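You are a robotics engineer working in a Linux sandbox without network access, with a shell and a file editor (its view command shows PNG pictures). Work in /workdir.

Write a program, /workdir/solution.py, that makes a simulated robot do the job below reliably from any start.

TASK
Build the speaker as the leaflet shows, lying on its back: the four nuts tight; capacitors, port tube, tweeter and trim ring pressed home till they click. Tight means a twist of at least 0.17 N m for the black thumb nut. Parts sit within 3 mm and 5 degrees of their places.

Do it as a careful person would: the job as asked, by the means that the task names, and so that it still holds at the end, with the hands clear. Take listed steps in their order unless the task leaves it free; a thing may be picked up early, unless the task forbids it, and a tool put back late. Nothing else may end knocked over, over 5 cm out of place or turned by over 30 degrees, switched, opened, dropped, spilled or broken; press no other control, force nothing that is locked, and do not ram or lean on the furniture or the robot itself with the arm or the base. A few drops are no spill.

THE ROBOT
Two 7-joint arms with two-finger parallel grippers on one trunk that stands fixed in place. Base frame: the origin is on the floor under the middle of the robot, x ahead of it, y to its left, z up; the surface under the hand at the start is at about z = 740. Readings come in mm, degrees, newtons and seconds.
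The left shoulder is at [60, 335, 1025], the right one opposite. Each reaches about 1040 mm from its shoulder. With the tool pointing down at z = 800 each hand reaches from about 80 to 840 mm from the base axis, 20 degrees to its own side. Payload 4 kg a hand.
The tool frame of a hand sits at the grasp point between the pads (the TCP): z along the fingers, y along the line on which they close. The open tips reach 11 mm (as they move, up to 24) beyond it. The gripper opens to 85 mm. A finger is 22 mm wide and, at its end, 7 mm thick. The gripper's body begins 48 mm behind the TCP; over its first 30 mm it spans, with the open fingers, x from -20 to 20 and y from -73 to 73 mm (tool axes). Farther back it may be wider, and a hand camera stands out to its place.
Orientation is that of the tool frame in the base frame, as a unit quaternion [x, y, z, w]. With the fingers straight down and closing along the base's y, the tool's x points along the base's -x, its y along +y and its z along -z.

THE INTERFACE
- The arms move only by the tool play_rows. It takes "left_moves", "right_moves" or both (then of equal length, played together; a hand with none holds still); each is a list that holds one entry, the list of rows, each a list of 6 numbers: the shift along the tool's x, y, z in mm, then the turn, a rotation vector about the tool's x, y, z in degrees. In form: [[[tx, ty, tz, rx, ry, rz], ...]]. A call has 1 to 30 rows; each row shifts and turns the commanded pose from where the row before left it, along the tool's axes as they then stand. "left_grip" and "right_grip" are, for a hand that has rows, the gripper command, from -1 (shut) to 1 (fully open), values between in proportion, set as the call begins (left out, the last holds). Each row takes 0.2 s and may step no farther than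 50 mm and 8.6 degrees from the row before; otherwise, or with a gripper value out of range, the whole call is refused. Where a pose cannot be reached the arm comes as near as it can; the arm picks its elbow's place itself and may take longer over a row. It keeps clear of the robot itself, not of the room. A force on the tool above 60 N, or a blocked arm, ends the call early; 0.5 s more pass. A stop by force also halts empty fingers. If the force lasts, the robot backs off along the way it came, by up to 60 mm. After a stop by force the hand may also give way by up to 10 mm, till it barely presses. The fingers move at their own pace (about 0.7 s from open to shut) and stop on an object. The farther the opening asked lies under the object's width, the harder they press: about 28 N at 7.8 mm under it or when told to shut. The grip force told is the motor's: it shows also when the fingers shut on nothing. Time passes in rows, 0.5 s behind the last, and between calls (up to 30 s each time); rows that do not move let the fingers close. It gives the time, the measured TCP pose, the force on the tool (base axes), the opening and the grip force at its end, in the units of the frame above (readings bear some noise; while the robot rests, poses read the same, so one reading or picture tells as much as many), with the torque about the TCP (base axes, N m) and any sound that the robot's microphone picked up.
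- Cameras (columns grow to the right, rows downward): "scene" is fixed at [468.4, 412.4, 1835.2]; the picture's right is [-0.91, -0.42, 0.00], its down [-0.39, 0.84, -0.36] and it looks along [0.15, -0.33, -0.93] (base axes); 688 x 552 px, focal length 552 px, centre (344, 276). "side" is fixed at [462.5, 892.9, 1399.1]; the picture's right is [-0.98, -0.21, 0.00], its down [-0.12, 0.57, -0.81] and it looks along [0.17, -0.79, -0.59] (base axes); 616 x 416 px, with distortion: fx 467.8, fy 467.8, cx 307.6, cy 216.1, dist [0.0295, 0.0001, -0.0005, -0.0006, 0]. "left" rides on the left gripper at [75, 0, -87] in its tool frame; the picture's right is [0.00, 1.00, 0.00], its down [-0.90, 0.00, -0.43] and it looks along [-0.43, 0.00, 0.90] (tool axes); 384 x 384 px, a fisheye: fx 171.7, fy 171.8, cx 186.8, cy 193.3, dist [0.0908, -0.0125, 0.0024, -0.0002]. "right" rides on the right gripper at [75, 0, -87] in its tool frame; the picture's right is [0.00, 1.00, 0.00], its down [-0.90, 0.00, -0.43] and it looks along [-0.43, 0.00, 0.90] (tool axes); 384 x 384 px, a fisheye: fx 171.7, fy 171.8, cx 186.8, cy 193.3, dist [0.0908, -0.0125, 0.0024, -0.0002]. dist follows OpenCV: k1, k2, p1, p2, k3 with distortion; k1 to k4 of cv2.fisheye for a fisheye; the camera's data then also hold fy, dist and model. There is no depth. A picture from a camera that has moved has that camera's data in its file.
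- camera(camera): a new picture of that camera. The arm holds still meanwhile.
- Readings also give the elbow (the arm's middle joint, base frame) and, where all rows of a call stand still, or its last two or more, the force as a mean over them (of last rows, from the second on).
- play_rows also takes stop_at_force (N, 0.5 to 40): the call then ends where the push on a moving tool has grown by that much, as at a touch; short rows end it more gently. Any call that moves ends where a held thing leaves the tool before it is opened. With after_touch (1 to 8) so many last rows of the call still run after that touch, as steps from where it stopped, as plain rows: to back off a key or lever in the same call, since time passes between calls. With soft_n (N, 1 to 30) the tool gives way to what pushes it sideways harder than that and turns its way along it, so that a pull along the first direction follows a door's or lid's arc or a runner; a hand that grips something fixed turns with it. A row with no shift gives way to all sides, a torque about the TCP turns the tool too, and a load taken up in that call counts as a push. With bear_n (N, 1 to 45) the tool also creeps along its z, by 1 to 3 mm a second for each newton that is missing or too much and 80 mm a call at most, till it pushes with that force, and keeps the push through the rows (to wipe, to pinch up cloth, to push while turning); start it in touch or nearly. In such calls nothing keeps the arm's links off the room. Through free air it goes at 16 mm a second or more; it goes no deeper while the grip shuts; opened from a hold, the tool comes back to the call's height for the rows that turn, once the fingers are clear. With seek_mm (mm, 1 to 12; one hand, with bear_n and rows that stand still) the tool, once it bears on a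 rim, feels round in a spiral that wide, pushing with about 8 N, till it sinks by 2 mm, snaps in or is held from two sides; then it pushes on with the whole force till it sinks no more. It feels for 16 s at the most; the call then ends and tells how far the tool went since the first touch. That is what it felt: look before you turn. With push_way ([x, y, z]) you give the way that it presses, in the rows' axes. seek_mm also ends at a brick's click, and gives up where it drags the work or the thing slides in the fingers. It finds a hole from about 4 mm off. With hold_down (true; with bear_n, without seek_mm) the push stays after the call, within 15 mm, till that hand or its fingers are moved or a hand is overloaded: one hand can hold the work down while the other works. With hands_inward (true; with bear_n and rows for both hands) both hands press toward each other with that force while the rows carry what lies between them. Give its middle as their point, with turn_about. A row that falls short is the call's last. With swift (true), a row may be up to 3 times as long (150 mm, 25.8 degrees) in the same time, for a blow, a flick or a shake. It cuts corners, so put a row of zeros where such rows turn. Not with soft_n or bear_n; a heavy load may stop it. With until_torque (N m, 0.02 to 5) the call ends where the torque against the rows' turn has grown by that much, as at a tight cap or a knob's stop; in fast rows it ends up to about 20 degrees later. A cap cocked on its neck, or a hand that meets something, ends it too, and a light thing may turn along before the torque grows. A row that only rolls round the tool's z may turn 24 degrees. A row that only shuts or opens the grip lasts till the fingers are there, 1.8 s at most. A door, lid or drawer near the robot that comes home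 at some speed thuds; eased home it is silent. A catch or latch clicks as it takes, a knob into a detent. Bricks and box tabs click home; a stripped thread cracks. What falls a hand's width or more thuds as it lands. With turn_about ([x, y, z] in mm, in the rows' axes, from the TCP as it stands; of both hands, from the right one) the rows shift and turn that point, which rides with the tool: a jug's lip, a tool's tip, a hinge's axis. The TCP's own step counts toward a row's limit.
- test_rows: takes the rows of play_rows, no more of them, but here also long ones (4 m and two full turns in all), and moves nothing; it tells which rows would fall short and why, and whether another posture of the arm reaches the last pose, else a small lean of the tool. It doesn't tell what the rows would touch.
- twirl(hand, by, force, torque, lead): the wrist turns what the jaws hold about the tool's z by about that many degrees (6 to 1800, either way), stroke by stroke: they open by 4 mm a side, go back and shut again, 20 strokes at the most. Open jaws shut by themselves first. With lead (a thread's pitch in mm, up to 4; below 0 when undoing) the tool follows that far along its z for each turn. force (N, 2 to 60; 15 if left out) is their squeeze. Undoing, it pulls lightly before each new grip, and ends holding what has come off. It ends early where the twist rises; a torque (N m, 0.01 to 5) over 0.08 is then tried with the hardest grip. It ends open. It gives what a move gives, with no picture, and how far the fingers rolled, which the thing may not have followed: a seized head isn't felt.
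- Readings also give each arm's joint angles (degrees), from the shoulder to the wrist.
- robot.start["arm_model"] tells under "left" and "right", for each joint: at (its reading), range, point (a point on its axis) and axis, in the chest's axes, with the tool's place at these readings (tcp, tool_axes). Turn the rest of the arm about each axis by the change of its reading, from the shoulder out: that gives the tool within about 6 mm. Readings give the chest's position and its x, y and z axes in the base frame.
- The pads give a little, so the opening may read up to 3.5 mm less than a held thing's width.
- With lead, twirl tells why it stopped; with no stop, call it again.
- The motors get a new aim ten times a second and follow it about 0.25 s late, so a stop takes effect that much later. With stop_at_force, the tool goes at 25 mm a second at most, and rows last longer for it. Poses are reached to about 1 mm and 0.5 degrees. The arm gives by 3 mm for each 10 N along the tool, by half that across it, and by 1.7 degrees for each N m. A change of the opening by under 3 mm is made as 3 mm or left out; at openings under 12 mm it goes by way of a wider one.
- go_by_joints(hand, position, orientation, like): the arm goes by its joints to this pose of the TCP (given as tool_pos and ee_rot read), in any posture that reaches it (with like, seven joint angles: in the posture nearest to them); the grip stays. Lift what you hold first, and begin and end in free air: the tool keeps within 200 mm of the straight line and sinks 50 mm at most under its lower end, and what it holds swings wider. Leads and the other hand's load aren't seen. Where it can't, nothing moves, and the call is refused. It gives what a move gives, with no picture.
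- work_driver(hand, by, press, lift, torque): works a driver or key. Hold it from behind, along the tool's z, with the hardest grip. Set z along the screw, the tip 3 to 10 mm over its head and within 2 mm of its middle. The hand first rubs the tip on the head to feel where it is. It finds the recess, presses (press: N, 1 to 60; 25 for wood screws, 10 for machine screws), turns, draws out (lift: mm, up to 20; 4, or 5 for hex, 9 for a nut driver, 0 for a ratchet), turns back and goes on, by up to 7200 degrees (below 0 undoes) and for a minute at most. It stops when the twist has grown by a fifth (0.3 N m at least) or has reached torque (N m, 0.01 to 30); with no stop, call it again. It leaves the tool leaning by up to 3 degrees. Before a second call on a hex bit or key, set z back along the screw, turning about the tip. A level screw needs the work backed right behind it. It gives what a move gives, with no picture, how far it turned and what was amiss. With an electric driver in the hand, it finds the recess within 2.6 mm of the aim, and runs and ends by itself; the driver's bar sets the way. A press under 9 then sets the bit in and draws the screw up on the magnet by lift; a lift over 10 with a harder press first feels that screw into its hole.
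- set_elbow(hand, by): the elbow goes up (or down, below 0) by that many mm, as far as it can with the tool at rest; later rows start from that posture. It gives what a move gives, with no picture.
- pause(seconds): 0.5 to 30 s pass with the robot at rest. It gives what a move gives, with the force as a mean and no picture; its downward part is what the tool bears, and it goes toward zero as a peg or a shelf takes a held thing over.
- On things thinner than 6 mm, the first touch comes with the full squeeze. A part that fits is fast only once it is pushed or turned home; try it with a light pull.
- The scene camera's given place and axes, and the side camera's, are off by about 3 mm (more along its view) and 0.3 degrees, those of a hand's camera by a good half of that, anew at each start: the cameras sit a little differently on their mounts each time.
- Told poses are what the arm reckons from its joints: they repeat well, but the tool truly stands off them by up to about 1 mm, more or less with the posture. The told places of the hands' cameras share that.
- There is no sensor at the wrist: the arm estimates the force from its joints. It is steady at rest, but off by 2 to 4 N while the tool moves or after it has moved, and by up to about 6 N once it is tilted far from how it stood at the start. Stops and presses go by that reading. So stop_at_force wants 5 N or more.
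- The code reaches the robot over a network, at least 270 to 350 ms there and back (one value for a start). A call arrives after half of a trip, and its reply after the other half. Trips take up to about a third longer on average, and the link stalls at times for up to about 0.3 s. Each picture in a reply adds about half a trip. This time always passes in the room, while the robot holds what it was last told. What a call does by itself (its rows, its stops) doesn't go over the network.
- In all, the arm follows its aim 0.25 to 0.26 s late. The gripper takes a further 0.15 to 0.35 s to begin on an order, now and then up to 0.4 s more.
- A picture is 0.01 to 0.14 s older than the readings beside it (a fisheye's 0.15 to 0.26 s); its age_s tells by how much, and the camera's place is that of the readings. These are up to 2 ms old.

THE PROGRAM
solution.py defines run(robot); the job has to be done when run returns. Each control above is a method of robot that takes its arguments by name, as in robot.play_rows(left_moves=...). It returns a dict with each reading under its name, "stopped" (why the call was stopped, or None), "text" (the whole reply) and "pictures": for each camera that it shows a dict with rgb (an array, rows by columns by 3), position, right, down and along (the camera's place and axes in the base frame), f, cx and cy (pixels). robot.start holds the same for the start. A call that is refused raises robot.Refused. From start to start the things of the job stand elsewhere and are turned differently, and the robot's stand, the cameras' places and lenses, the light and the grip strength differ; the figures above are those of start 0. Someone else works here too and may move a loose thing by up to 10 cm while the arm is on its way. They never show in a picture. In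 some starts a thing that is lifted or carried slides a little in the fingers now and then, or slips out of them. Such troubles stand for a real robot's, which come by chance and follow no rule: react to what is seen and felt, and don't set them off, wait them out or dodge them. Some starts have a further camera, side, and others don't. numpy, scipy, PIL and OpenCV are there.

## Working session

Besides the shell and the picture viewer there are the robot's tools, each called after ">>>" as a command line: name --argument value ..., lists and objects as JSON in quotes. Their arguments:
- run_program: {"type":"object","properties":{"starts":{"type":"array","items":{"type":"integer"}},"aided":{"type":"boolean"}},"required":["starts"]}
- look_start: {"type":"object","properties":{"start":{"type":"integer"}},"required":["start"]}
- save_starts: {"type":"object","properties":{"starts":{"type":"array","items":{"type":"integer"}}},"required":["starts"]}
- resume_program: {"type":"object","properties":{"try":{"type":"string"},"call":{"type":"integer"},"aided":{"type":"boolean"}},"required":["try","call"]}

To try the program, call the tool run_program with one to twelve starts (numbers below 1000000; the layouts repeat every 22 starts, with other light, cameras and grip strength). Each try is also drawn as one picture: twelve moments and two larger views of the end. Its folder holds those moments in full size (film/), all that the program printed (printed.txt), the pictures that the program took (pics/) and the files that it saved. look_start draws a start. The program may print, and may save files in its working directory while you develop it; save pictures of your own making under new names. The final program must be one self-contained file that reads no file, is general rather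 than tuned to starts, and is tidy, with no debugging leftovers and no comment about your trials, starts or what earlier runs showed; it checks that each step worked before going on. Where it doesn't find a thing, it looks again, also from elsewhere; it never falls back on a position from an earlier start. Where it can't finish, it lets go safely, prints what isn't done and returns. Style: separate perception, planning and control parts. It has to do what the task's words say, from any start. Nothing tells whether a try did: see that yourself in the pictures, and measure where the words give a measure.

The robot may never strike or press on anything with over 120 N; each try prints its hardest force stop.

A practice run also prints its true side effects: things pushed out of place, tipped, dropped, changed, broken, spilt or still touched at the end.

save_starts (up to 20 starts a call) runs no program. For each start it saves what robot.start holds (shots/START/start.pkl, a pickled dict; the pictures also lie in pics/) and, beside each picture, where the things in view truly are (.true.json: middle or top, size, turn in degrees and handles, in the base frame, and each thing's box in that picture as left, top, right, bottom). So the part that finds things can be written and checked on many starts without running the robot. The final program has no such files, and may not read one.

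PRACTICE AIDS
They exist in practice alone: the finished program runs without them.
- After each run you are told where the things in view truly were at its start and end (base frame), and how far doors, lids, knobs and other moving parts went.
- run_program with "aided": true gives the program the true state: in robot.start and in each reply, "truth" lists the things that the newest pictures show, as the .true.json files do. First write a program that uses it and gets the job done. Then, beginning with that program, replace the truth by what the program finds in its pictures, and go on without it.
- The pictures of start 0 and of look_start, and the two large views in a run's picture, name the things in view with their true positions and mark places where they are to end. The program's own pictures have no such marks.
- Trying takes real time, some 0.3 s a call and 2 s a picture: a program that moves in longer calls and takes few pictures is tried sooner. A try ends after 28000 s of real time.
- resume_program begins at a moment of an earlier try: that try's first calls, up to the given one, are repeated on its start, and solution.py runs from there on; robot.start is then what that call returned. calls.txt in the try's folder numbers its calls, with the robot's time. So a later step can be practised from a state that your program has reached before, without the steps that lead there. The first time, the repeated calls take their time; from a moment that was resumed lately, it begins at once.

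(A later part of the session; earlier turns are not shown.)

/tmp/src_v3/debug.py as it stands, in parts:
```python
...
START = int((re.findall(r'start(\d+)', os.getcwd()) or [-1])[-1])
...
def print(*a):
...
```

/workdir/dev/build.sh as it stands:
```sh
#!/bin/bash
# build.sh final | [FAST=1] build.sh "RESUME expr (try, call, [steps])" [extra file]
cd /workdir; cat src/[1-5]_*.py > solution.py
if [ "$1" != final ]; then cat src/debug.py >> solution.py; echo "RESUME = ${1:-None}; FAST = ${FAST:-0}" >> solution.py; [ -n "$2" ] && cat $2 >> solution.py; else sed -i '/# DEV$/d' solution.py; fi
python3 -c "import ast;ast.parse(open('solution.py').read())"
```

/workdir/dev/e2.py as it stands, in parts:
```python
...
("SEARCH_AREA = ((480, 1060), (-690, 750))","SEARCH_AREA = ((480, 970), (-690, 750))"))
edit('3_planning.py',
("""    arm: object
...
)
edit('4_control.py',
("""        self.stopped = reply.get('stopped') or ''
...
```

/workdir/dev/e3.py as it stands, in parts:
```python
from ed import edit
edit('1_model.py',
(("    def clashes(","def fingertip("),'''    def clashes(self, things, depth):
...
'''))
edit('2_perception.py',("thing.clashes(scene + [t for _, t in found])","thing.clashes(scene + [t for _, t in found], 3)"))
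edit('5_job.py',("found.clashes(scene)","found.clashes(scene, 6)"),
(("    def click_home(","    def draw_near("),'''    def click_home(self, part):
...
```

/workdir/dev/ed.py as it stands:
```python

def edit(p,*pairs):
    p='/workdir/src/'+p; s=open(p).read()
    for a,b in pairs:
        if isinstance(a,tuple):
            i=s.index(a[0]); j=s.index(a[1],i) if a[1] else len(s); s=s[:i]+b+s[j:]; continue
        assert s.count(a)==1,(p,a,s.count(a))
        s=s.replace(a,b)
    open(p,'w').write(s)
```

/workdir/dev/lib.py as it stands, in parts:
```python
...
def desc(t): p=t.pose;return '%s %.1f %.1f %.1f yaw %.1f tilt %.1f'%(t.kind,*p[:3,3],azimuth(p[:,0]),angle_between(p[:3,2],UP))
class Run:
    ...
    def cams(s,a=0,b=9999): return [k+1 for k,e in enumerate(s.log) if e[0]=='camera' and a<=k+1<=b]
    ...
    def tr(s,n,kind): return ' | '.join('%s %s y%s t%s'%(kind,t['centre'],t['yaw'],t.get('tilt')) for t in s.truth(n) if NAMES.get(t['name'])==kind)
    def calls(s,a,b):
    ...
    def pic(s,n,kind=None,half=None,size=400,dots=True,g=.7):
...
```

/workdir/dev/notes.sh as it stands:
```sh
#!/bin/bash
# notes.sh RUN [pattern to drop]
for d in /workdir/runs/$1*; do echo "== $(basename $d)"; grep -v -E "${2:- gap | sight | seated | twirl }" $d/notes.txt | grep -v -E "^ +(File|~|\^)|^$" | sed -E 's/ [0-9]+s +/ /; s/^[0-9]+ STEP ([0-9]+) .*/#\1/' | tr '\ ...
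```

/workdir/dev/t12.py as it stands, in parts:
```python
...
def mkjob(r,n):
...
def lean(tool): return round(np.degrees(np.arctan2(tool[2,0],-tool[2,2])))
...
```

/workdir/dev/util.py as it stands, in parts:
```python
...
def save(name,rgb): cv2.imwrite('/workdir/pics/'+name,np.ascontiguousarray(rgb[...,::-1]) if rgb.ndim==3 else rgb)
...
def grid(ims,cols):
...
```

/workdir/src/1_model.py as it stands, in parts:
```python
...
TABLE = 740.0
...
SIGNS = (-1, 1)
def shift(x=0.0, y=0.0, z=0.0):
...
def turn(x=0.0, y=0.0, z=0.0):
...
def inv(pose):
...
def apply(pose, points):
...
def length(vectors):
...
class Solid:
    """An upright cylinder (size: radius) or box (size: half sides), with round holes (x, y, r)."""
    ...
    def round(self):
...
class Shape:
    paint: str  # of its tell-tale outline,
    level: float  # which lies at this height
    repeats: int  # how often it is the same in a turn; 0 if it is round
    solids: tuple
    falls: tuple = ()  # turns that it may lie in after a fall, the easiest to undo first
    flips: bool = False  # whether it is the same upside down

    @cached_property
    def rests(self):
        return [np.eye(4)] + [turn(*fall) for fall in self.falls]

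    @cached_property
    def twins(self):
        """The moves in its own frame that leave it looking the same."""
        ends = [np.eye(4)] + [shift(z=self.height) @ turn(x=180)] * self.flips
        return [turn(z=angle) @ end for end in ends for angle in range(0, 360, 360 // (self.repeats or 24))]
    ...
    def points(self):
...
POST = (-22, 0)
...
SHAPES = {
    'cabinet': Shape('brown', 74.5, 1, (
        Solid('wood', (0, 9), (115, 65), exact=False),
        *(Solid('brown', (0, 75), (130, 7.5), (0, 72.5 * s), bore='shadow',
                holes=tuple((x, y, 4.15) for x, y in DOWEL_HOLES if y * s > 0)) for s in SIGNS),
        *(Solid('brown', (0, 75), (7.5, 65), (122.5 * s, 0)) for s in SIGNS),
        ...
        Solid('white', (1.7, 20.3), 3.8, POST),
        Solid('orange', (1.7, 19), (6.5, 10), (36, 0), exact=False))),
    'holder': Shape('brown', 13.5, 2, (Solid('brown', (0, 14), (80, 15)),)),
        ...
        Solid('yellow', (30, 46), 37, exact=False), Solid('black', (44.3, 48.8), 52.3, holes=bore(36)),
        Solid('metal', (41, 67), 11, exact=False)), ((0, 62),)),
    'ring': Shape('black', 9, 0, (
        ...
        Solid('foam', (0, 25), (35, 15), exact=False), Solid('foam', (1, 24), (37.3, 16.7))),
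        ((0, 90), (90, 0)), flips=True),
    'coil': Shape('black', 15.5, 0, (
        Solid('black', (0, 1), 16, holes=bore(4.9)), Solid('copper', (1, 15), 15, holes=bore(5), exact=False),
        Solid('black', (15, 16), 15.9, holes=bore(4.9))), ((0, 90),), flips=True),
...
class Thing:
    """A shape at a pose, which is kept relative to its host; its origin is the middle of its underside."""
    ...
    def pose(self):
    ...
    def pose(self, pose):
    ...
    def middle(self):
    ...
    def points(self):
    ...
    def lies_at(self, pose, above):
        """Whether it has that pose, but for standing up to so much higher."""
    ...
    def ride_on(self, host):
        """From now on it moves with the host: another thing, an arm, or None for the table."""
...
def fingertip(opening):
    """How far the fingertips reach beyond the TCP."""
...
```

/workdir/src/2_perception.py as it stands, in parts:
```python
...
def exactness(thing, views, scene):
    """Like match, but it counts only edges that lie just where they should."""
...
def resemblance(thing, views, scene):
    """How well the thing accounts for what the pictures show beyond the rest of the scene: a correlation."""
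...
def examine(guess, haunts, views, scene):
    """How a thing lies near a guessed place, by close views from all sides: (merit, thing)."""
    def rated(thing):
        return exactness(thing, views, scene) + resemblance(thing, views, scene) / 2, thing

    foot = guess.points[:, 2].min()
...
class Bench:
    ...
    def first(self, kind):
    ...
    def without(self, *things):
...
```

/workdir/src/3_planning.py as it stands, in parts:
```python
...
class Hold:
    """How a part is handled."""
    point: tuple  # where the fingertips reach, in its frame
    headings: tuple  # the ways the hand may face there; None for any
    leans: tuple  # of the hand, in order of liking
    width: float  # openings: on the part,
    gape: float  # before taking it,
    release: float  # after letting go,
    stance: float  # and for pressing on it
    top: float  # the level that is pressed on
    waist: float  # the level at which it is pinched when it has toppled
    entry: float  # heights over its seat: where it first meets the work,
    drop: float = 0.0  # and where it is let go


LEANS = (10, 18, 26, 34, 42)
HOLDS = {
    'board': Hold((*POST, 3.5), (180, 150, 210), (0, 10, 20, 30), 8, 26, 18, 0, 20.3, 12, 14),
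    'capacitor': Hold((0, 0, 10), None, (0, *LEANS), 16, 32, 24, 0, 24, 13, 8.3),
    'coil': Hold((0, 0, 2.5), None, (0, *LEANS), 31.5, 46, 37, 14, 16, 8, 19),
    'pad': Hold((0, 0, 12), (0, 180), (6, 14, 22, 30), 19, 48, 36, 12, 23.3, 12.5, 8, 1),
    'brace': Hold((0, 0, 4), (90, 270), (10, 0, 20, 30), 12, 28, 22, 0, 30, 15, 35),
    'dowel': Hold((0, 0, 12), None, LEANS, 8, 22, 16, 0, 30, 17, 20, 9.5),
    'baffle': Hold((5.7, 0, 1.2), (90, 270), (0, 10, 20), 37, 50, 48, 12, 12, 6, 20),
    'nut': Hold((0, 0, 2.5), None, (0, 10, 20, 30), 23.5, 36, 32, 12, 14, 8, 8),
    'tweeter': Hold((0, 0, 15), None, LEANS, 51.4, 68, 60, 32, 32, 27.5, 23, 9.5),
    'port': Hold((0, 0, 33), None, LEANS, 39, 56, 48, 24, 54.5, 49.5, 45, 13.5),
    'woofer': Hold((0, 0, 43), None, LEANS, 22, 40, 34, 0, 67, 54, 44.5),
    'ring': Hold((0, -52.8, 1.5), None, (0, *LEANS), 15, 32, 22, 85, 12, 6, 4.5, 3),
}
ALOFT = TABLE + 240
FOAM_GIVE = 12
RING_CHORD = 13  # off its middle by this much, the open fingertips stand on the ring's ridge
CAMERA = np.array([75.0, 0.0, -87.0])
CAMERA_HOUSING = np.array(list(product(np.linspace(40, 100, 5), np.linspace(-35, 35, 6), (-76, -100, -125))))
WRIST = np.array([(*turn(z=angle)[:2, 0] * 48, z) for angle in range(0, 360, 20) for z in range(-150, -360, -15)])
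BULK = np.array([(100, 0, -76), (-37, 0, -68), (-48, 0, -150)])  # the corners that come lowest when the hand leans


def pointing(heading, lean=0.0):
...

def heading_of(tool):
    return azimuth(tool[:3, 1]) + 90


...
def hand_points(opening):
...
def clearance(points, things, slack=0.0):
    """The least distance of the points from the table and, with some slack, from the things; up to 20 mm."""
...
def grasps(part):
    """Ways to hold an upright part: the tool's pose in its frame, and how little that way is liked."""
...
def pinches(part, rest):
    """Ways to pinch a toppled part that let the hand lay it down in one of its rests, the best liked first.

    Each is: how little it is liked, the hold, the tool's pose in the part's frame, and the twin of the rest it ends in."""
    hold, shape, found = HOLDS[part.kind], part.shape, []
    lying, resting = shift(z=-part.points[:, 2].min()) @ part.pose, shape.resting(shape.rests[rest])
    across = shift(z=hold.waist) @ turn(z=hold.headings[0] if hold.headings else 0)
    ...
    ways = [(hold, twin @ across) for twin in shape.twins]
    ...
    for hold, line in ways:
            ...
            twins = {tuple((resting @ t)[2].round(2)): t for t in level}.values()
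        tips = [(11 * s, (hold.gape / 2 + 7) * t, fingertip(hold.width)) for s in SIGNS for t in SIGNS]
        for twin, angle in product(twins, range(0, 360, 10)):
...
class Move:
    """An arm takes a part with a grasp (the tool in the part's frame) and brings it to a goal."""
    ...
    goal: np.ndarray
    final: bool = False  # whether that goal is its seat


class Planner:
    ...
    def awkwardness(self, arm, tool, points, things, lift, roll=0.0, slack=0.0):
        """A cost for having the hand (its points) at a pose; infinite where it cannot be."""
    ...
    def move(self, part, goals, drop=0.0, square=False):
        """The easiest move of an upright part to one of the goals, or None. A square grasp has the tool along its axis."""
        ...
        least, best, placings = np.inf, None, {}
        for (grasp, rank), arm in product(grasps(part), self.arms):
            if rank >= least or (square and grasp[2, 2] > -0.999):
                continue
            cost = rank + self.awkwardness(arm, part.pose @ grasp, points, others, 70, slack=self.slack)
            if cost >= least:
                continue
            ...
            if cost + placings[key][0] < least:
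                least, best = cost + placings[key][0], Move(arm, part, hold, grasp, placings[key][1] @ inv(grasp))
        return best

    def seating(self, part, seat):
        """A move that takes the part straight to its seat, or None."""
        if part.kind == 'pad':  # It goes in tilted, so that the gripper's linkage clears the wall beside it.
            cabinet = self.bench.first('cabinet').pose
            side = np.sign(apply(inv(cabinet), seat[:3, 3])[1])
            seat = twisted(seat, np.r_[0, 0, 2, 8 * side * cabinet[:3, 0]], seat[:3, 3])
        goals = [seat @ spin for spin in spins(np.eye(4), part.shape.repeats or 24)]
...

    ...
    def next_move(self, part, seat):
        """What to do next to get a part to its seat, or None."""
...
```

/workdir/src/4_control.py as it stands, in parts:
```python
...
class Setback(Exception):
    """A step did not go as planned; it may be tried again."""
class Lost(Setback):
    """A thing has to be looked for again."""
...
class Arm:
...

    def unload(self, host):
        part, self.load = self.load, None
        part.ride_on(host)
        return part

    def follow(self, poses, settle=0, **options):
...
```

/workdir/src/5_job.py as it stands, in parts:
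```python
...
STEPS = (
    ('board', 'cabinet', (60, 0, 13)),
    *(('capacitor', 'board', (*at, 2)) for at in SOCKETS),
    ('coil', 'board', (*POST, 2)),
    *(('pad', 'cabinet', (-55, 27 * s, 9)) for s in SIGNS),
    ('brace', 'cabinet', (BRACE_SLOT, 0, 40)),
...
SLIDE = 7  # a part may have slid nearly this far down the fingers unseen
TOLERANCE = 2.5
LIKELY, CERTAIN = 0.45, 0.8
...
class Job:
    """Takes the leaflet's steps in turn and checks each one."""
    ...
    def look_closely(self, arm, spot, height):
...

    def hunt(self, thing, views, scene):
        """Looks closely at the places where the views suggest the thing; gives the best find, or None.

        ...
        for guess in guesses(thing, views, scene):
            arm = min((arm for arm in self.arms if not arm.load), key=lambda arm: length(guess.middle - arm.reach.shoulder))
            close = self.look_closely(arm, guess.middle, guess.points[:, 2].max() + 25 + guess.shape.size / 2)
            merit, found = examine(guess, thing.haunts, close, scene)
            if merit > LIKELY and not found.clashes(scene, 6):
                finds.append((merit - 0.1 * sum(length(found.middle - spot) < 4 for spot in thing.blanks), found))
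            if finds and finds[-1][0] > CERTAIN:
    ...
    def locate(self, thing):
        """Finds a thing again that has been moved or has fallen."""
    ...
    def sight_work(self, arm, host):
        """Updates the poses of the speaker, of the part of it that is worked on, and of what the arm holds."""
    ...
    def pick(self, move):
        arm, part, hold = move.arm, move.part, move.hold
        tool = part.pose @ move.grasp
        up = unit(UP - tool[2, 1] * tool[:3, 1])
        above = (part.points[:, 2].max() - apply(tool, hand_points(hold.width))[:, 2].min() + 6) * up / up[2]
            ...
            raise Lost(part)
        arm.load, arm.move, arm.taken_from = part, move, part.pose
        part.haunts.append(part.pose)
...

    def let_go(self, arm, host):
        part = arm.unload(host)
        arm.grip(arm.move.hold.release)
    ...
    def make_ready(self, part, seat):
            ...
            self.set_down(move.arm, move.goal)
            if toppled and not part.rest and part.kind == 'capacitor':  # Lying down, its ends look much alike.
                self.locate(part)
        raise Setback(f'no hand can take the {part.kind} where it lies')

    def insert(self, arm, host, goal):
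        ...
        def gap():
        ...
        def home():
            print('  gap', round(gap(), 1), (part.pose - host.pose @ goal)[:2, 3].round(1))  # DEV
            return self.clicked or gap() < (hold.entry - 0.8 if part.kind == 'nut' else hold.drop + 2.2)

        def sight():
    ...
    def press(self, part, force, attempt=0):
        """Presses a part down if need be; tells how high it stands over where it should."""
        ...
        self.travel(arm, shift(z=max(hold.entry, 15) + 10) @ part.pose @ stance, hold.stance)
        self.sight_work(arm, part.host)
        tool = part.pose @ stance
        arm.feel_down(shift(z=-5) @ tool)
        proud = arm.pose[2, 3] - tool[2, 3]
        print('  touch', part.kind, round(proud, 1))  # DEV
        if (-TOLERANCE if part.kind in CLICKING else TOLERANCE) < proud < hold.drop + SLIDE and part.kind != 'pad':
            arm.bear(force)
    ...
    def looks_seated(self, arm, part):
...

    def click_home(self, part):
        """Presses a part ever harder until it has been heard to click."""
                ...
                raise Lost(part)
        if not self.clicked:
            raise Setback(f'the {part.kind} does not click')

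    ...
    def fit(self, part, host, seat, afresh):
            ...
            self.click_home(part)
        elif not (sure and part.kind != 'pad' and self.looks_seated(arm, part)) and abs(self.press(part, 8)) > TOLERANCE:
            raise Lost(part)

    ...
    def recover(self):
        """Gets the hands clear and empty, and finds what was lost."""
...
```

View /workdir/pics/a.png

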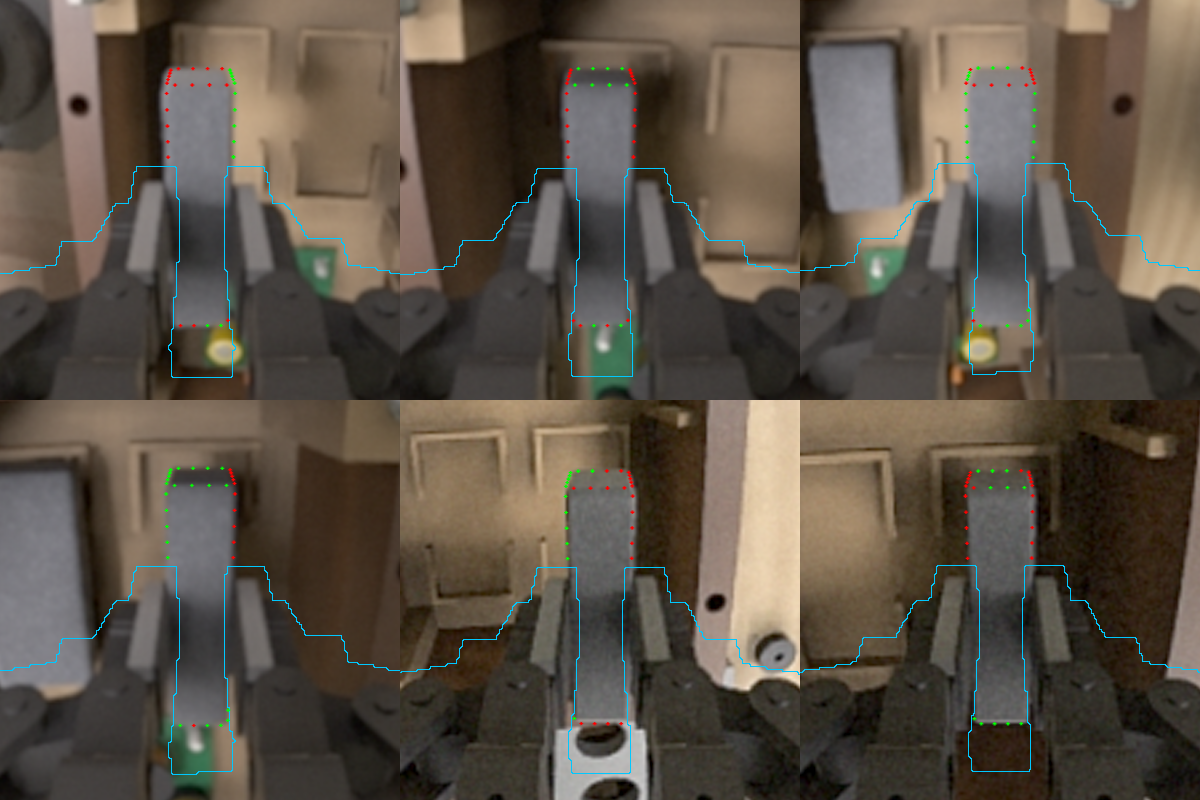

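```bash
cd /workdir/dev; cat > e4.py <<'E'
from ed import edit
edit('1_model.py',
("""    flips: bool = False  # whether it is the same upside down
""","""    flips: bool = False  # whether it is the same upside down
    brinks: tuple = ()  # tilts from which it falls upright by itself
"""),
("""(36, 0), exact=False))),""","""(36, 0), exact=False)), ((0, 180),), brinks=(-65, 65)),"""),
("""11, exact=False)), ((0, 62),)),""","""11, exact=False)), ((0, 62), (0, 156))),"""),
("""        ((0, 90), (90, 0)), flips=True),
    'coil'""","""        ((0, 90), (90, 0)), flips=True),
    'held pad': Shape('foam', 23, 2, (Solid('foam', (1, 24), (37.3, 8.8)),)),
    'coil'"""))
edit('3_planning.py',
("""    waist: float  # the level at which it is pinched when it has toppled
""",""),
(("HOLDS = {","RING_CHORD"),'''HOLDS = {
    'board': Hold((*POST, 3.5), (180, 150, 210), (0, 10, 20, 30), 8, 26, 18, 0, 20.3, 14),
    'capacitor': Hold((0, 0, 10), None, (0, *LEANS), 16, 32, 24, 0, 24, 8.3),
    'coil': Hold((0, 0, 2.5), None, (0, *LEANS), 31.5, 46, 37, 14, 16, 19),
    'pad': Hold((0, 0, 12), (0, 180), (6, 14, 22, 30), 19, 48, 36, 12, 23.3, 8, 1),
    'brace': Hold((0, 0, 4), (90, 270), (10, 0, 20, 30), 12, 28, 22, 0, 30, 35),
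    'dowel': Hold((0, 0, 12), None, LEANS, 8, 22, 16, 0, 30, 20, 9.5),
    'baffle': Hold((5.7, 0, 1.2), (90, 270), (0, 10, 20), 37, 50, 48, 12, 12, 20),
    'nut': Hold((0, 0, 2.5), None, (0, 10, 20, 30), 23.5, 36, 32, 12, 14, 8),
    'tweeter': Hold((0, 0, 15), None, LEANS, 51.4, 68, 60, 32, 32, 23, 9.5),
    'port': Hold((0, 0, 33), None, LEANS, 39, 56, 48, 24, 54.5, 45, 13.5),
    'woofer': Hold((0, 0, 43), None, LEANS, 22, 40, 34, 0, 67, 44.5),
    'ring': Hold((0, -52.8, 1.5), None, (0, *LEANS), 15, 32, 22, 85, 12, 4.5, 3),
}
WAISTS = {  # where a toppled part can be pinched: x and z in its frame, and its width there
    'board': ((-25, 1, 70), (25, 1, 70)), 'capacitor': ((0, 13, 16),), 'coil': ((0, 8, 31.5),),
    'pad': ((0, 12.5, 33.4),), 'brace': ((0, 15, 12),), 'dowel': ((0, 17, 8),), 'nut': ((0, 8, 23.5),),
    'tweeter': ((0, 27.5, 51.4),), 'port': ((0, 49.5, 39),), 'woofer': ((0, 54, 22), (0, 15, 58)),
}
ALOFT = TABLE + 240
FOAM_SQUEEZE = 0.55
PAD_CANT = 8  # beside a wall the hand is tilted sideways by this much, so that its linkage clears the wall
'''),
(("    hold, shape, found = HOLDS[part.kind], part.shape, []","        tips = [(11"),'''    usual, shape, found = HOLDS[part.kind], part.shape, []
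    lying, resting = shift(z=-part.points[:, 2].min()) @ part.pose, shape.resting(shape.rests[rest])
    ends = shape.twins + [shape.resting(turn(y=tilt)) for tilt in shape.brinks]
    lines = [(twin @ shift(x, 0, z) @ turn(z=usual.headings[0] if usual.headings else 0), width)
             for (x, z, width), twin in product(WAISTS[part.kind], shape.twins)]
    if shape.repeats or rest == part.rest:
        lines += [(shift(z=shape.height / 2) @ turn(x=90 * s), shape.height) for s in SIGNS]
    for line, width in lines:
        hold = replace(usual, width=width * (FOAM_SQUEEZE if part.kind == 'pad' else 1), gape=width + 14, release=width + 8)
        slant = abs((lying @ line)[2, 1])
        if slant > 0.55:
            continue
        if rest == part.rest:
            twins = [max(shape.twins, key=lambda t: (resting @ t)[2, :3] @ lying[2, :3])]
        else:
            level = (t for t in ends if abs((resting @ t @ line)[2, 1]) < 0.01)
            twins = {tuple((resting @ t)[2].round(2)): t for t in level}.values()
'''),
("""    final: bool = False  # whether that goal is its seat
""","""    cant: float = 0.0  # how far the hand is tilted sideways until it has shut on the part
    final: bool = False  # whether the goal is the part's seat

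    @property
    def taking(self):
        return self.part.pose @ self.grasp @ canted(self.cant, self.hold)
"""),
("""def heading_of(tool):""","""def canted(angle, hold):
    \"\"\"A sideways tilt of the tool about its fingertips.\"\"\"
    return shift(z=fingertip(hold.width)) @ turn(x=angle) @ shift(z=-fingertip(hold.width))


def heading_of(tool):"""),
("""        for (grasp, rank), arm in product(grasps(part), self.arms):
            if rank >= least or (square and grasp[2, 2] > -0.999):
                continue
            cost = rank + self.awkwardness(arm, part.pose @ grasp, points, others, 70, slack=self.slack)
""","""        cants = PAD_CANT * np.array([0, 1, -1, 2, -2] if part.kind == 'pad' else [0])
        for cant, (grasp, rank), arm in product(cants, grasps(part), self.arms):
            cost = rank + abs(cant) / 2
            if cost >= least or (square and grasp[2, 2] > -0.999):
                continue
            cost += self.awkwardness(arm, part.pose @ grasp @ canted(cant, hold), points, others, 70, slack=self.slack)
"""),
("Move(arm, part, hold, grasp, placings[key][1] @ inv(grasp))","Move(arm, part, hold, grasp, placings[key][1] @ inv(grasp), cant)"),
("""        if part.kind == 'pad':  # It goes in tilted, so that the gripper's linkage clears the wall beside it.
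""","""        if part.kind == 'pad':
"""),
("8 * side * cabinet","PAD_CANT * side * cabinet"),
)
edit('4_control.py',
("""    def unload(self, host):
        part, self.load = self.load, None
""","""    def take_on(self, move):
        \"\"\"The fingers have shut on the part of this move, which has lined up with them.\"\"\"
        part = move.part
        self.load, self.move, self.taken_from = part, move, part.pose
        part.haunts.append(part.pose)
        part.ride_on(self)
        local = canted(move.cant, move.hold) @ part.local
        part.local = shift(y=-apply(local @ move.grasp, [0, 0, fingertip(move.hold.width)])[1]) @ local
        part.shape = SHAPES.get('held ' + part.kind, part.shape)

    def unload(self, host):
        part, self.load = self.load, None
        part.shape = SHAPES[part.kind]
"""))
edit('5_job.py',
("""    def hunt(self""",'''    def inspect(self, guess, haunts, scene):
        """Looks closely at how a thing lies near a guessed place: (merit, thing)."""
        arm = min((arm for arm in self.arms if not arm.load), key=lambda arm: length(guess.middle - arm.reach.shoulder))
        views = self.look_closely(arm, guess.middle, guess.points[:, 2].max() + 25 + guess.shape.size / 2)
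        return examine(guess, haunts, views, scene)

    def hunt(self'''),
(("            arm = min((arm for arm in self.arms if not arm.load), key=lambda arm: length(guess.middle - arm.reach.shoulder))\n            close","            if merit > LIKELY"),"""            merit, found = self.inspect(guess, thing.haunts, scene)
"""),
("""        arm, part, hold = move.arm, move.part, move.hold
        tool = part.pose @ move.grasp
""","""        arm, part, hold, tool = move.arm, move.part, move.hold, move.taking
"""),
("""        tool = part.pose @ move.grasp
        arm.go_along""","""        tool = move.taking
        arm.go_along"""),
(("        arm.load, arm.move, arm.taken_from = part","\n    def let_go"),"""        arm.take_on(move)
"""),
("""            return self.clicked or gap() < (hold.entry - 0.8 if part.kind == 'nut' else hold.drop + 2.2)
""","""            return self.clicked or gap() < {'nut': hold.entry - 0.8, 'ring': hold.drop + SLIDE}.get(part.kind, hold.drop + 2.2)
"""),
("""        self.sight_work(arm, part.host)
        tool = part.pose @ stance
""","""        if part.kind != 'ring':
            self.sight_work(arm, part.host)
        elif not self.looks_seated(arm, part) and not part.blanks:
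            raise Lost(part)
        tool = part.pose @ stance
"""),
(" < proud < hold.drop + SLIDE and part.kind != 'pad':"," < proud < hold.drop + SLIDE:"),
("""    def click_home(""",'''    def lies_flat(self, part):
        """Foam is too soft to be gauged by touch, so it is looked at from all sides."""
        merit, seen = self.inspect(Thing(part.kind, part.pose), [], self.bench.without(part))
        print('  flat', round(merit, 2), (seen.middle - part.middle).round(1), round(seen.tilt))  # DEV
        return merit > LIKELY and seen.lies_at(part.pose, TOLERANCE)

    def click_home('''),
("""        elif not (sure and part.kind != 'pad' and self.looks_seated(arm, part)) and abs(self.press(part, 8)) > TOLERANCE:
""","""        elif part.kind == 'pad':
            if not self.lies_flat(part):
                raise Lost(part)
        elif not (sure and self.looks_seated(arm, part)) and abs(self.press(part, 8)) > TOLERANCE:
"""),
("""        if not self.clicked:
            raise Setback(f'the {part.kind} does not click')""","""        if not self.clicked:
            raise Lost(part, 'does not click')"""),
)
E
python3 e4.py; grep -n "lies_at" -A6 ../src/1_model.py
```

```text
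307:    def lies_at(self, pose, above):
308-        """Whether it has that pose, but for standing up to so much higher."""
309-        off = self.pose[:3, 3] - pose[:3, 3]
310-        turned = min(length(turn_of(inv(pose) @ self.pose @ twin)) for twin in self.shape.twins)
311-        return length(off[:2]) < 3 and -3 < off[2] < above and turned < 9
312-
313-    def put_at(self, pose):
```

```bash
cd /workdir/dev; cat > e5.py <<'E'
from ed import edit
edit('1_model.py',
("""    def put_at(self""","""    def misses_at(self, spot):
        return sum(length(spot - blank) < 4 for blank in self.blanks)

    def put_at(self"""))
edit('5_job.py',
("sum(length(found.middle - spot) < 4 for spot in thing.blanks)","thing.misses_at(found.middle)"),
("and not part.blanks:","and not part.misses_at(part.middle):"),
("""            if toppled and not part.rest and part.kind == 'capacitor':  # Lying down, its ends look much alike.
                self.locate(part)
""","""            if toppled and not part.rest and part.kind in ('board', 'capacitor'):
                self.locate(part)  # The one has tipped over by itself, the other may stand on its wrong end.
"""))
E
python3 e5.py; export OMP_NUM_THREADS=1; for s in 44 46 50; do python3 t12.py 019_start$s $s board woofer pad; done; cat > t30.py <<'E'
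from t12 import *
r=Run('019_start51');job=mkjob(r,135);part=[t for t in job.bench.things if t.kind=='pad' and t not in job.bench.fitted][0]
kind,host,place=STEPS[5];m=job.planner.next_move(part,job.bench.first(host).pose@shift(*place))
print(desc(part),m.cant,m.final,m.arm.side,lean(m.taking),clearance(apply(m.taking,hand_points(48)),job.bench.without(part)))
E
python3 t30.py
```

```text
board rest1 at [ 730. -163.  750.]: [r 0/133→0/-14 rest1 680,-185 6s] [l 60/58→-55/101 rest0 855,315 1s]
pad rest1 at [ 610. -119.  777.]: [r -40/-55→50/-3 rest0 730,-310 5s]
pad rest2 at [ 560. -119.  757.]: [r -40/-40→50/-3 rest1 730,-310 7s] [r -40/-74→50/-3 rest0 730,-310 2s]
pad rest1 at [ 565. -251.  777.]: [r -30/53→60/-18 rest0 705,-210 5s]
pad rest2 at [ 593. -282.  757.]: [r -30/-32→60/22 rest1 755,-134 5s] [r -20/94→70/23 rest0 755,-135 2s]
woofer rest1 at [841. 223. 781.]: [l 9/65→70/0 rest0 855,340 1s]
woofer rest2 at [803. 183. 775.]: [r 49/16→-48/-63 rest1 630,-360 9s] [r -42/69→20/0 rest0 680,-159 3s]
board rest1 at [ 669. -131.  750.]: [r 60/106→-55/-89 rest0 755,-60 1s]
pad rest1 at [ 625. -161.  777.]: [r -20/11→70/49 rest0 830,40 0s]
pad rest2 at [ 602. -140.  757.]: [r -20/-13→70/15 rest1 805,-59 6s] [l 50/-44→-40/-93 rest0 605,-110 1s]
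pad rest1 at [ 611. -284.  777.]: [r -40/-66→50/-3 rest0 705,-310 3s]
pad rest2 at [ 647. -293.  757.]: [r -40/-46→50/-3 rest1 705,-310 5s] [r -40/69→50/-6 rest0 730,-285 3s]
woofer rest1 at [774. 165. 781.]: [r 32/19→-30/-62 rest0 680,-334 9s]
woofer rest2 at [741. 142. 775.]: [l -26/-88→68/-100 rest1 755,140 14s] [r 52/74→-10/-1 rest0 655,-160 4s]
board rest1 at [ 682. -183.  750.]: NONE 0s (gap 16.8)
pad rest1 at [ 553. -110.  777.]: [r 10/31→10/-2 rest1 755,-310 10s] [r 50/-3→-40/-59 rest0 630,-160 1s]
pad rest2 at [ 611. -137.  757.]: [r -30/-43→60/-3 rest1 755,-310 5s] [r -30/-78→60/-3 rest0 755,-310 2s]
pad rest1 at [ 600. -311.  777.]: [r -30/-30→60/0 rest0 730,-335 2s]
pad rest2 at [ 602. -239.  757.]: [r -30/22→60/0 rest1 730,-335 4s] [r -40/-72→50/0 rest0 730,-335 2s]
woofer rest1 at [816. 160. 781.]: [l 19/-13→19/-7 rest1 655,-184 9s] [r -32/-58→30/-3 rest0 830,-85 3s]
woofer rest2 at [885. 185. 775.]: [l -57/119→48/-61 rest1 655,-235 6s] [r -42/-76→20/-4 rest0 780,-85 4s]
pad 669.8 91.5 754.1 yaw -95.6 tilt 6.0 -8 True right 0 3.182453062877811
```

```bash
cd /workdir; sed -n '58,61p' runs/019_start47/calls.txt | cut -c1-120; dev/build.sh "('019_start47', 59, [0, 1])"; tail -1 solution.py
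```

```text
58 148.3 s play_rows
59 149.7 s play_rows
60 152.0 s play_rows
61 152.3 s camera
RESUME = ('019_start47', 59, [0, 1]); FAST = 0
```

>>> resume_program --try "019_start47" --call 59 --aided true

```text
start 47: the program ran to its end; ended at 1616 s after 503 calls; force stops 0; side effects: none; picture: runs/020_start47/film.png
truly, at the start (base frame, mm): speaker cabinet middle [638.0, 67.0, 787.0], turned -91.0 degrees; crossover board middle [673.0, -153.0, 750.0], turned -85.0 degrees; copper coil middle [647.0, -281.0, 748.0], turned -93.0 degrees; damping pad middle [587.0, -138.0, 752.0], turned -80.0 degrees; damping pad middle [585.0, -265.0, 752.0], turned -83.0 degrees; cross brace middle [615.0, -375.0, 755.0], turned -121.0 degrees; dowel middle [523.0, -136.0, 759.0], turned -89.0 degrees; dowel middle [524.0, -176.0, 759.0], turned -89.0 degrees; dowel middle [524.0, -216.0, 759.0], turned -89.0 degrees; dowel middle [525.0, -256.0, 759.0], turned -89.0 degrees; speaker baffle middle [639.0, 353.0, 760.0], turned -91.0 degrees; woofer middle [860.0, 271.0, 773.0], turned -123.0 degrees; yellow capacitor middle [695.0, -250.0, 752.0], turned -123.0 degrees; yellow capacitor middle [770.0, -303.0, 752.0], turned -71.0 degrees; black thumb nut middle [526.0, 440.0, 747.0], turned -90.0 degrees; black thumb nut middle [522.0, 399.0, 747.0], turned -85.0 degrees
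truly, at the end (base frame, mm): speaker cabinet middle [638.0, 67.0, 787.0], turned -91.0 degrees; crossover board middle [638.0, 7.0, 763.0], turned -90.0 degrees; copper coil middle [644.0, -280.0, 748.0], turned -93.0 degrees; damping pad middle [586.0, -138.0, 752.0], turned -80.0 degrees; damping pad middle [585.0, -265.0, 752.0], turned -83.0 degrees; cross brace middle [615.0, -375.0, 755.0], turned -121.0 degrees; dowel middle [523.0, -136.0, 759.0], turned -89.0 degrees; dowel middle [524.0, -176.0, 759.0], turned -89.0 degrees; dowel middle [524.0, -216.0, 759.0], turned -89.0 degrees; dowel middle [525.0, -256.0, 759.0], turned -89.0 degrees; speaker baffle middle [639.0, 353.0, 760.0], turned -91.0 degrees; woofer middle [860.0, 271.0, 773.0], turned -123.0 degrees; yellow capacitor middle [660.0, -1.0, 768.0], turned -124.0 degrees; yellow capacitor middle [770.0, -303.0, 752.0], turned -71.0 degrees; black thumb nut middle [526.0, 440.0, 747.0], turned -90.0 degrees; black thumb nut middle [522.0, 399.0, 747.0], turned -85.0 degrees
```

```bash
cd /workdir; dev/notes.sh 020 " gap | sight | seated | twirl | load | guess | examine | touch | pressed |calibrated" 3000
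```

```text
== 020_start47
#0;4 SETBACK the board is not where it should be;18 found board [ 691. -136.  750.] 180 was [667. -80. 865.];18 relay board 1 right [ 680. -135.  760.] [10, 10];30 relay board 1 right [ 680. -144.  781.] [60, -55];60 found board [ 681. -152.  733.] 180 was [ 680. -135.  785.];60 relay board 1 right [ 680. -144.  781.] [60, -55];90 found board [ 681. -167.  750.] 178 was [ 680. -135.  785.];90 relay board 1 right [ 680. -144.  781.] [62, -55];120 found board [ 680. -151.  733.] 180 was [ 680. -135.  785.];120 relay board 1 right [ 680. -144.  781.] [60, -55];150 found board [ 680. -163.  750.] 178 was [ 680. -135.  785.];150 relay board 1 right [ 680. -144.  781.] [62, -55];180 found board [ 681. -152.  733.] 180 was [ 680. -135.  785.];180 relay board 1 right [ 680. -144.  781.] [60, -55];210 found board [ 680. -166.  750.] 178 was [ 680. -135.  785.];210 relay board 1 right [ 680. -144.  781.] [62, -55];240 found board [ 681. -150.  733.] 180 was [ 680. -135.  785.];240 SETBACK no hand can take the board where it lies;241 relay board 1 right [ 680. -144.  781.] [60, -55];271 found board [ 679. -165.  750.] 178 was [ 680. -135.  785.];271 relay board 1 right [ 680. -144.  781.] [62, -55];301 found board [ 681. -152.  733.] 180 was [ 680. -135.  785.];301 relay board 1 right [ 680. -144.  781.] [60, -55];331 found board [ 680. -165.  750.] 178 was [ 680. -135.  785.];331 relay board 1 right [ 680. -144.  781.] [62, -55];361 found board [ 681. -151.  733.] 180 was [ 680. -135.  785.];361 relay board 1 right [ 680. -144.  781.] [60, -55];391 found board [ 680. -168.  750.] 178 was [ 680. -135.  785.];391 relay board 1 right [ 680. -144.  781.] [62, -55];421 found board [ 680. -153.  733.] 180 was [ 680. -135.  785.];421 relay board 1 right [ 680.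 -144.  781.] [60, -55];451 found board [ 681. -171.  750.] 178 was [ 680. -135.  785.];451 relay board 1 right [ 680. -144.  781.] [62, -55];459 SLIPPED OUT;459 SETBACK the board is not where it should be;476 found board [ 637. -188.  764.] 25 was [ 681. -170.  907.];#1;502 END real 2082 cpu 363;
```

```bash
cd /workdir/dev; export OMP_NUM_THREADS=1; awk '$1>=30 && $1<=92' ../runs/020_start47/notes.txt | grep -v guess | cut -c1-200; python3 - <<'E'
from lib import *
r=Run('020_start47')
r.calls(33,46)
c=r.cams(30,76)
for n in c: print(n,r.tr(n,'board'))
ims=[r.pic(n,'board',150,400) for n in c[:3]+[r.cams(0,60)[-1]]+c[-2:]]
save('a.png',grid(ims,3))
E
```

```text
30 234s   relay board 1 right [ 680. -144.  781.] [60, -55]
34 244s   sight board 0.8 [0.3 0.9]
41 263s   load board 0.62 [-0.7 -0.2  0.3]
60 310s   examine 1.03 [ 681. -152.  750.] t0 | 1.03 [ 681. -152.  750.] t0 | 0.45 [ 682. -151.  750.] t179 | 1.10 [ 681. -152.  733.] t179 |
60 310s   found board [ 681. -152.  733.] 180 was [ 680. -135.  785.]
60 310s   relay board 1 right [ 680. -144.  781.] [60, -55]
64 331s   sight board 0.76 [-0.   0.8]
71 350s   load board 0.54 [ 0.2  0.3 -0.2]
90 396s   examine 1.14 [ 681. -167.  750.] t179 | 1.14 [ 681. -167.  750.] t179 | 0.42 [ 683. -168.  750.] t0 | 1.23 [ 681. -167.  750.] t177 |
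90 396s   found board [ 681. -167.  750.] 178 was [ 680. -135.  785.]
90 396s   relay board 1 right [ 680. -144.  781.] [62, -55]
33 r play_ 15 {'grip': 0.98} [680.0, -214.0, 811.9] F [1.0, -0.4, -0.1] T [0.35, 0.29, 0.17] w 84.8 j7 127.9  
34 camera
35 r play_ 4 {} [680.5, -165.7, 783.9] F [-0.1, -1.1, 0.0] T [0.35, 0.25, -0.1] w 84.8 j7 128.8  
36 r play_ 5 {'stop_at_force': 7} [680.8, -164.7, 767.3] F [0.7, -0.3, 0.0] T [0.3, 0.31, 0.06] w 84.8 j7 129.6  
37 r play_ 1 {'grip': -1.0} [680.4, -165.3, 767.6] F [0.4, 0.4, 0.0] T [0.22, 0.26, -0.01] w 70.0 j7 130.1  
38 r play_ 17 {} [680.9, -165.5, 979.9] F [-0.2, -0.7, -0.5] T [-0.1, -0.07, 0.05] w 70.0 j7 81.3  
39 r play_ 25 {} [679.7, -163.5, 979.9] F [-0.3, -1.5, -1.0] T [0.12, 0.07, 0.0] w 70.0 j7 -90.5  
40 r play_ 14 {} [679.8, -162.7, 845.6] F [0.9, -0.1, 0.2] T [0.16, 0.36, 0.04] w 70.0 j7 -49.7  
41 camera
42 r play_ 12 {'stop_at_force': 5} [680.4, -164.4, 806.1] F [-1.5, -0.4, 3.4] T [0.42, 0.17, -0.05] w 70.0 j7 -45.9  
43 r play_ 1 {'grip': 0.84} [680.7, -164.7, 803.5] F [-0.1, -0.5, -0.3] T [0.3, 0.17, -0.05] w 78.9 j7 -46.3  
44 r play_ 4 {} [680.6, -165.3, 862.8] F [0.4, -1.6, 1.1] T [0.23, 0.25, -0.05] w 78.9 j7 -50.8  
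45 r play_ 12 {'grip': 1.0} [681.2, -164.8, 980.0] F [0.4, -2.9, 0.7] T [0.35, 0.16, -0.04] w 85.2 j7 -91.5  
46 r play_ 18 {} [574.9, -154.9, 979.4] F [-0.7, -0.4, 0.7] T [-0.07, -0.13, -0.09] w 85.2 j7 21.7  
34 board [680.0, -133.0, 750.0] y-90.0 t178
41 board [679.0, -133.0, 825.0] y-89.0 t66
48 board [680.0, -151.0, 750.0] y-92.0 t0
50 board [680.0, -151.0, 750.0] y-92.0 t0
52 board [680.0, -151.0, 750.0] y-92.0 t0
54 board [680.0, -151.0, 750.0] y-92.0 t0
56 board [680.0, -151.0, 750.0] y-92.0 t0
58 board [680.0, -151.0, 750.0] y-92.0 t0
60 board [680.0, -151.0, 750.0] y-92.0 t0
64 board [680.0, -151.0, 750.0] y-92.0 t0
71 board [680.0, -148.0, 818.0] y-92.0 t115
```

View /workdir/pics/a.png

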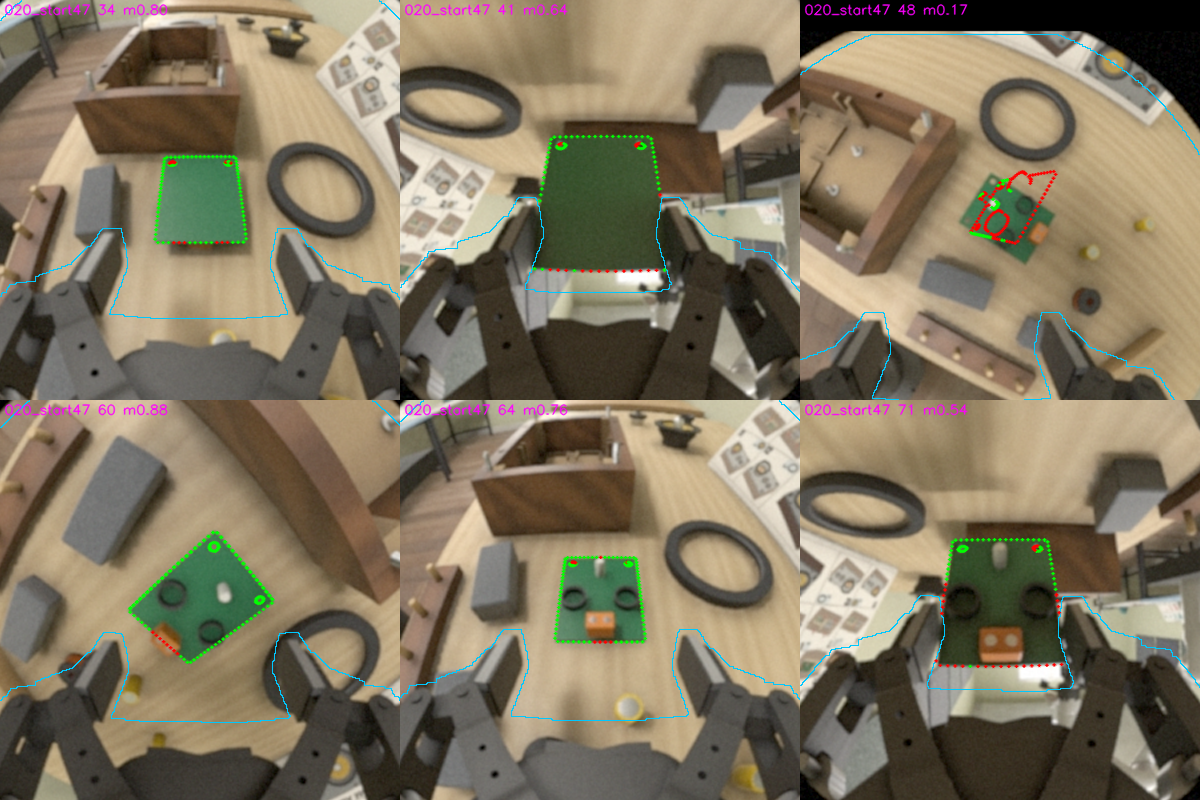

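```bash
cd /workdir/dev; python3 - <<'E'
from ed import edit
edit('2_perception.py',
("""        return exactness(thing, views, scene) + resemblance(thing, views, scene) / 2, thing
""","""        sunk = max(TABLE - 2 - thing.points[:, 2].min(), 0)
        return exactness(thing, views, scene) + resemblance(thing, views, scene) / 2 - sunk / 20, thing
"""))
E
cd ..; rm -rf runs/020_start47/log.pkl; dev/build.sh "('019_start51', 134, [5])"; tail -1 solution.py
```

```text
RESUME = ('019_start51', 134, [5]); FAST = 0
```

>>> resume_program --try "019_start51" --call 134 --aided true

```text
start 51: the program ran to its end; ended at 356 s after 23 calls; force stops 0; side effects: none; picture: runs/021_start51/film.png
truly, at the start (base frame, mm): speaker cabinet middle [636.0, 54.0, 787.0], turned -97.0 degrees; crossover board middle [697.0, -155.0, 750.0], turned -83.0 degrees; copper coil middle [685.0, -263.0, 748.0], turned -105.0 degrees; damping pad middle [610.0, -161.0, 752.0], turned -65.0 degrees; damping pad middle [610.0, -280.0, 752.0], turned -84.0 degrees; cross brace middle [588.0, -399.0, 755.0], turned -117.0 degrees; dowel middle [542.0, -185.0, 759.0], turned -93.0 degrees; dowel middle [539.0, -225.0, 759.0], turned -93.0 degrees; dowel middle [537.0, -265.0, 759.0], turned -93.0 degrees; dowel middle [535.0, -305.0, 759.0], turned -93.0 degrees; speaker baffle middle [649.0, 380.0, 760.0], turned -89.0 degrees; woofer middle [864.0, 215.0, 773.0], turned -92.0 degrees; yellow capacitor middle [738.0, -261.0, 752.0], turned -104.0 degrees; yellow capacitor middle [742.0, -366.0, 752.0], turned -63.0 degrees; black thumb nut middle [539.0, 462.0, 747.0], turned -88.0 degrees; black thumb nut middle [530.0, 396.0, 747.0], turned -90.0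 degrees
truly, at the end (base frame, mm): speaker cabinet middle [638.0, 53.0, 787.0], turned -97.0 degrees; crossover board middle [629.0, -7.0, 763.0], turned -98.0 degrees; copper coil middle [632.0, 15.0, 764.0], turned -37.0 degrees; damping pad middle [617.0, 111.0, 761.0], turned -97.0 degrees; damping pad middle [670.0, 104.0, 761.0], turned 83.0 degrees; cross brace middle [588.0, -399.0, 755.0], turned -117.0 degrees; dowel middle [542.0, -185.0, 759.0], turned -93.0 degrees; dowel middle [539.0, -225.0, 759.0], turned -93.0 degrees; dowel middle [537.0, -265.0, 759.0], turned -93.0 degrees; dowel middle [535.0, -305.0, 759.0], turned -93.0 degrees; speaker baffle middle [649.0, 380.0, 760.0], turned -89.0 degrees; woofer middle [864.0, 215.0, 773.0], turned -92.0 degrees; yellow capacitor middle [650.0, -18.0, 768.0], turned -111.0 degrees; yellow capacitor middle [606.0, -11.0, 768.0], turned -37.0 degrees; black thumb nut middle [539.0, 462.0, 747.0], turned -88.0 degrees; black thumb nut middle [530.0, 396.0, 747.0], turned -90.0 degrees
```

```bash
cd /workdir; dev/notes.sh 021 " guess | examine " 2000
```

```text
== 021_start51
#5;3 sight pad 0.51 [ 0.4 -0. ];8 load pad 0.33 [ 0.5 -0.2  0.2];10 load pad 0.43 [-0.   0.  -0.2];11 gap 0.3 [-0.2 -0.2];22 flat 0.83 [-1.6 -0.4  0. ] 0;22 END real 85 cpu 12;
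```

```bash
cd /workdir; cat > dev/x_drop.py <<'E'
# forced slips: a part is let fall once, some rows into its first carry to the seat; failed steps are skipped
EXP_STARTS = ()
WHIMS = WHIMS[:6]
_insert, _dropped = Job.insert, []
_rng = np.random.default_rng(START)
def _dropping(job, arm, host, goal):
    part = arm.load
    if part not in _dropped and _rng.uniform() < DROP_P.get(part.kind, 0):
        hover = max(HOLDS[part.kind].entry + 13, TABLE + 90 - (host.pose @ goal)[2, 3])
        path = job.planner.path(arm, shift(z=hover) @ host.pose @ goal @ inv(part.local), round(arm.opening))
        k = min(int(_rng.integers(3, 9)), len(path) - 1)
        arm.follow(path[:k])
        _dropped.append(part); print('DROP', part.kind, part.middle.round())
        arm.unload(None); arm.follow(path[k:k + 3], opening=arm.opening + (5 if part.kind != 'pad' else 20))
        raise Lost(part)
    _dropped.append(part)
    return _insert(job, arm, host, goal)
Job.insert = _dropping
_locate = Job.locate
def _told(job, thing):
    try: _locate(job, thing)
    finally:
        tr = [t for e in SPY.log[-40:] for t in e[2].get('truth') or [] if thing.kind in t['name']][::-1]
        print('  TRUE', [(t['centre'], t.get('tilt')) for t in sorted(tr, key=lambda t: length(t['centre'] - thing.middle))[:1]])
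Job.locate = _told
_step2 = Job.step
def _going_on(job, kind, *a):
    host = job.bench.first(a[0])
    part = (max if kind == 'nut' else min)([t for t in job.bench.things if t.kind == kind and t not in job.bench.fitted], key=lambda t: length(t.middle - host.middle))
    try: _step2(job, kind, *a)
    except Setback as e:
        print('FAILED', kind, e)
        if kind in ('board', 'baffle', 'woofer') or any(arm.load for arm in job.arms): raise
        job.lost = []; job.bench.fitted.append(part); job.recover()
Job.step = _going_on
DROP_P = {**dict.fromkeys(HOLDS, 0.5), "capacitor": .35, "dowel": .3, "nut": .35, "pad": .3}
E
FAST=1 dev/build.sh None dev/x_drop.py; rm -f runs/01[0-3]*/log.pkl
```

```text
(no output)
```

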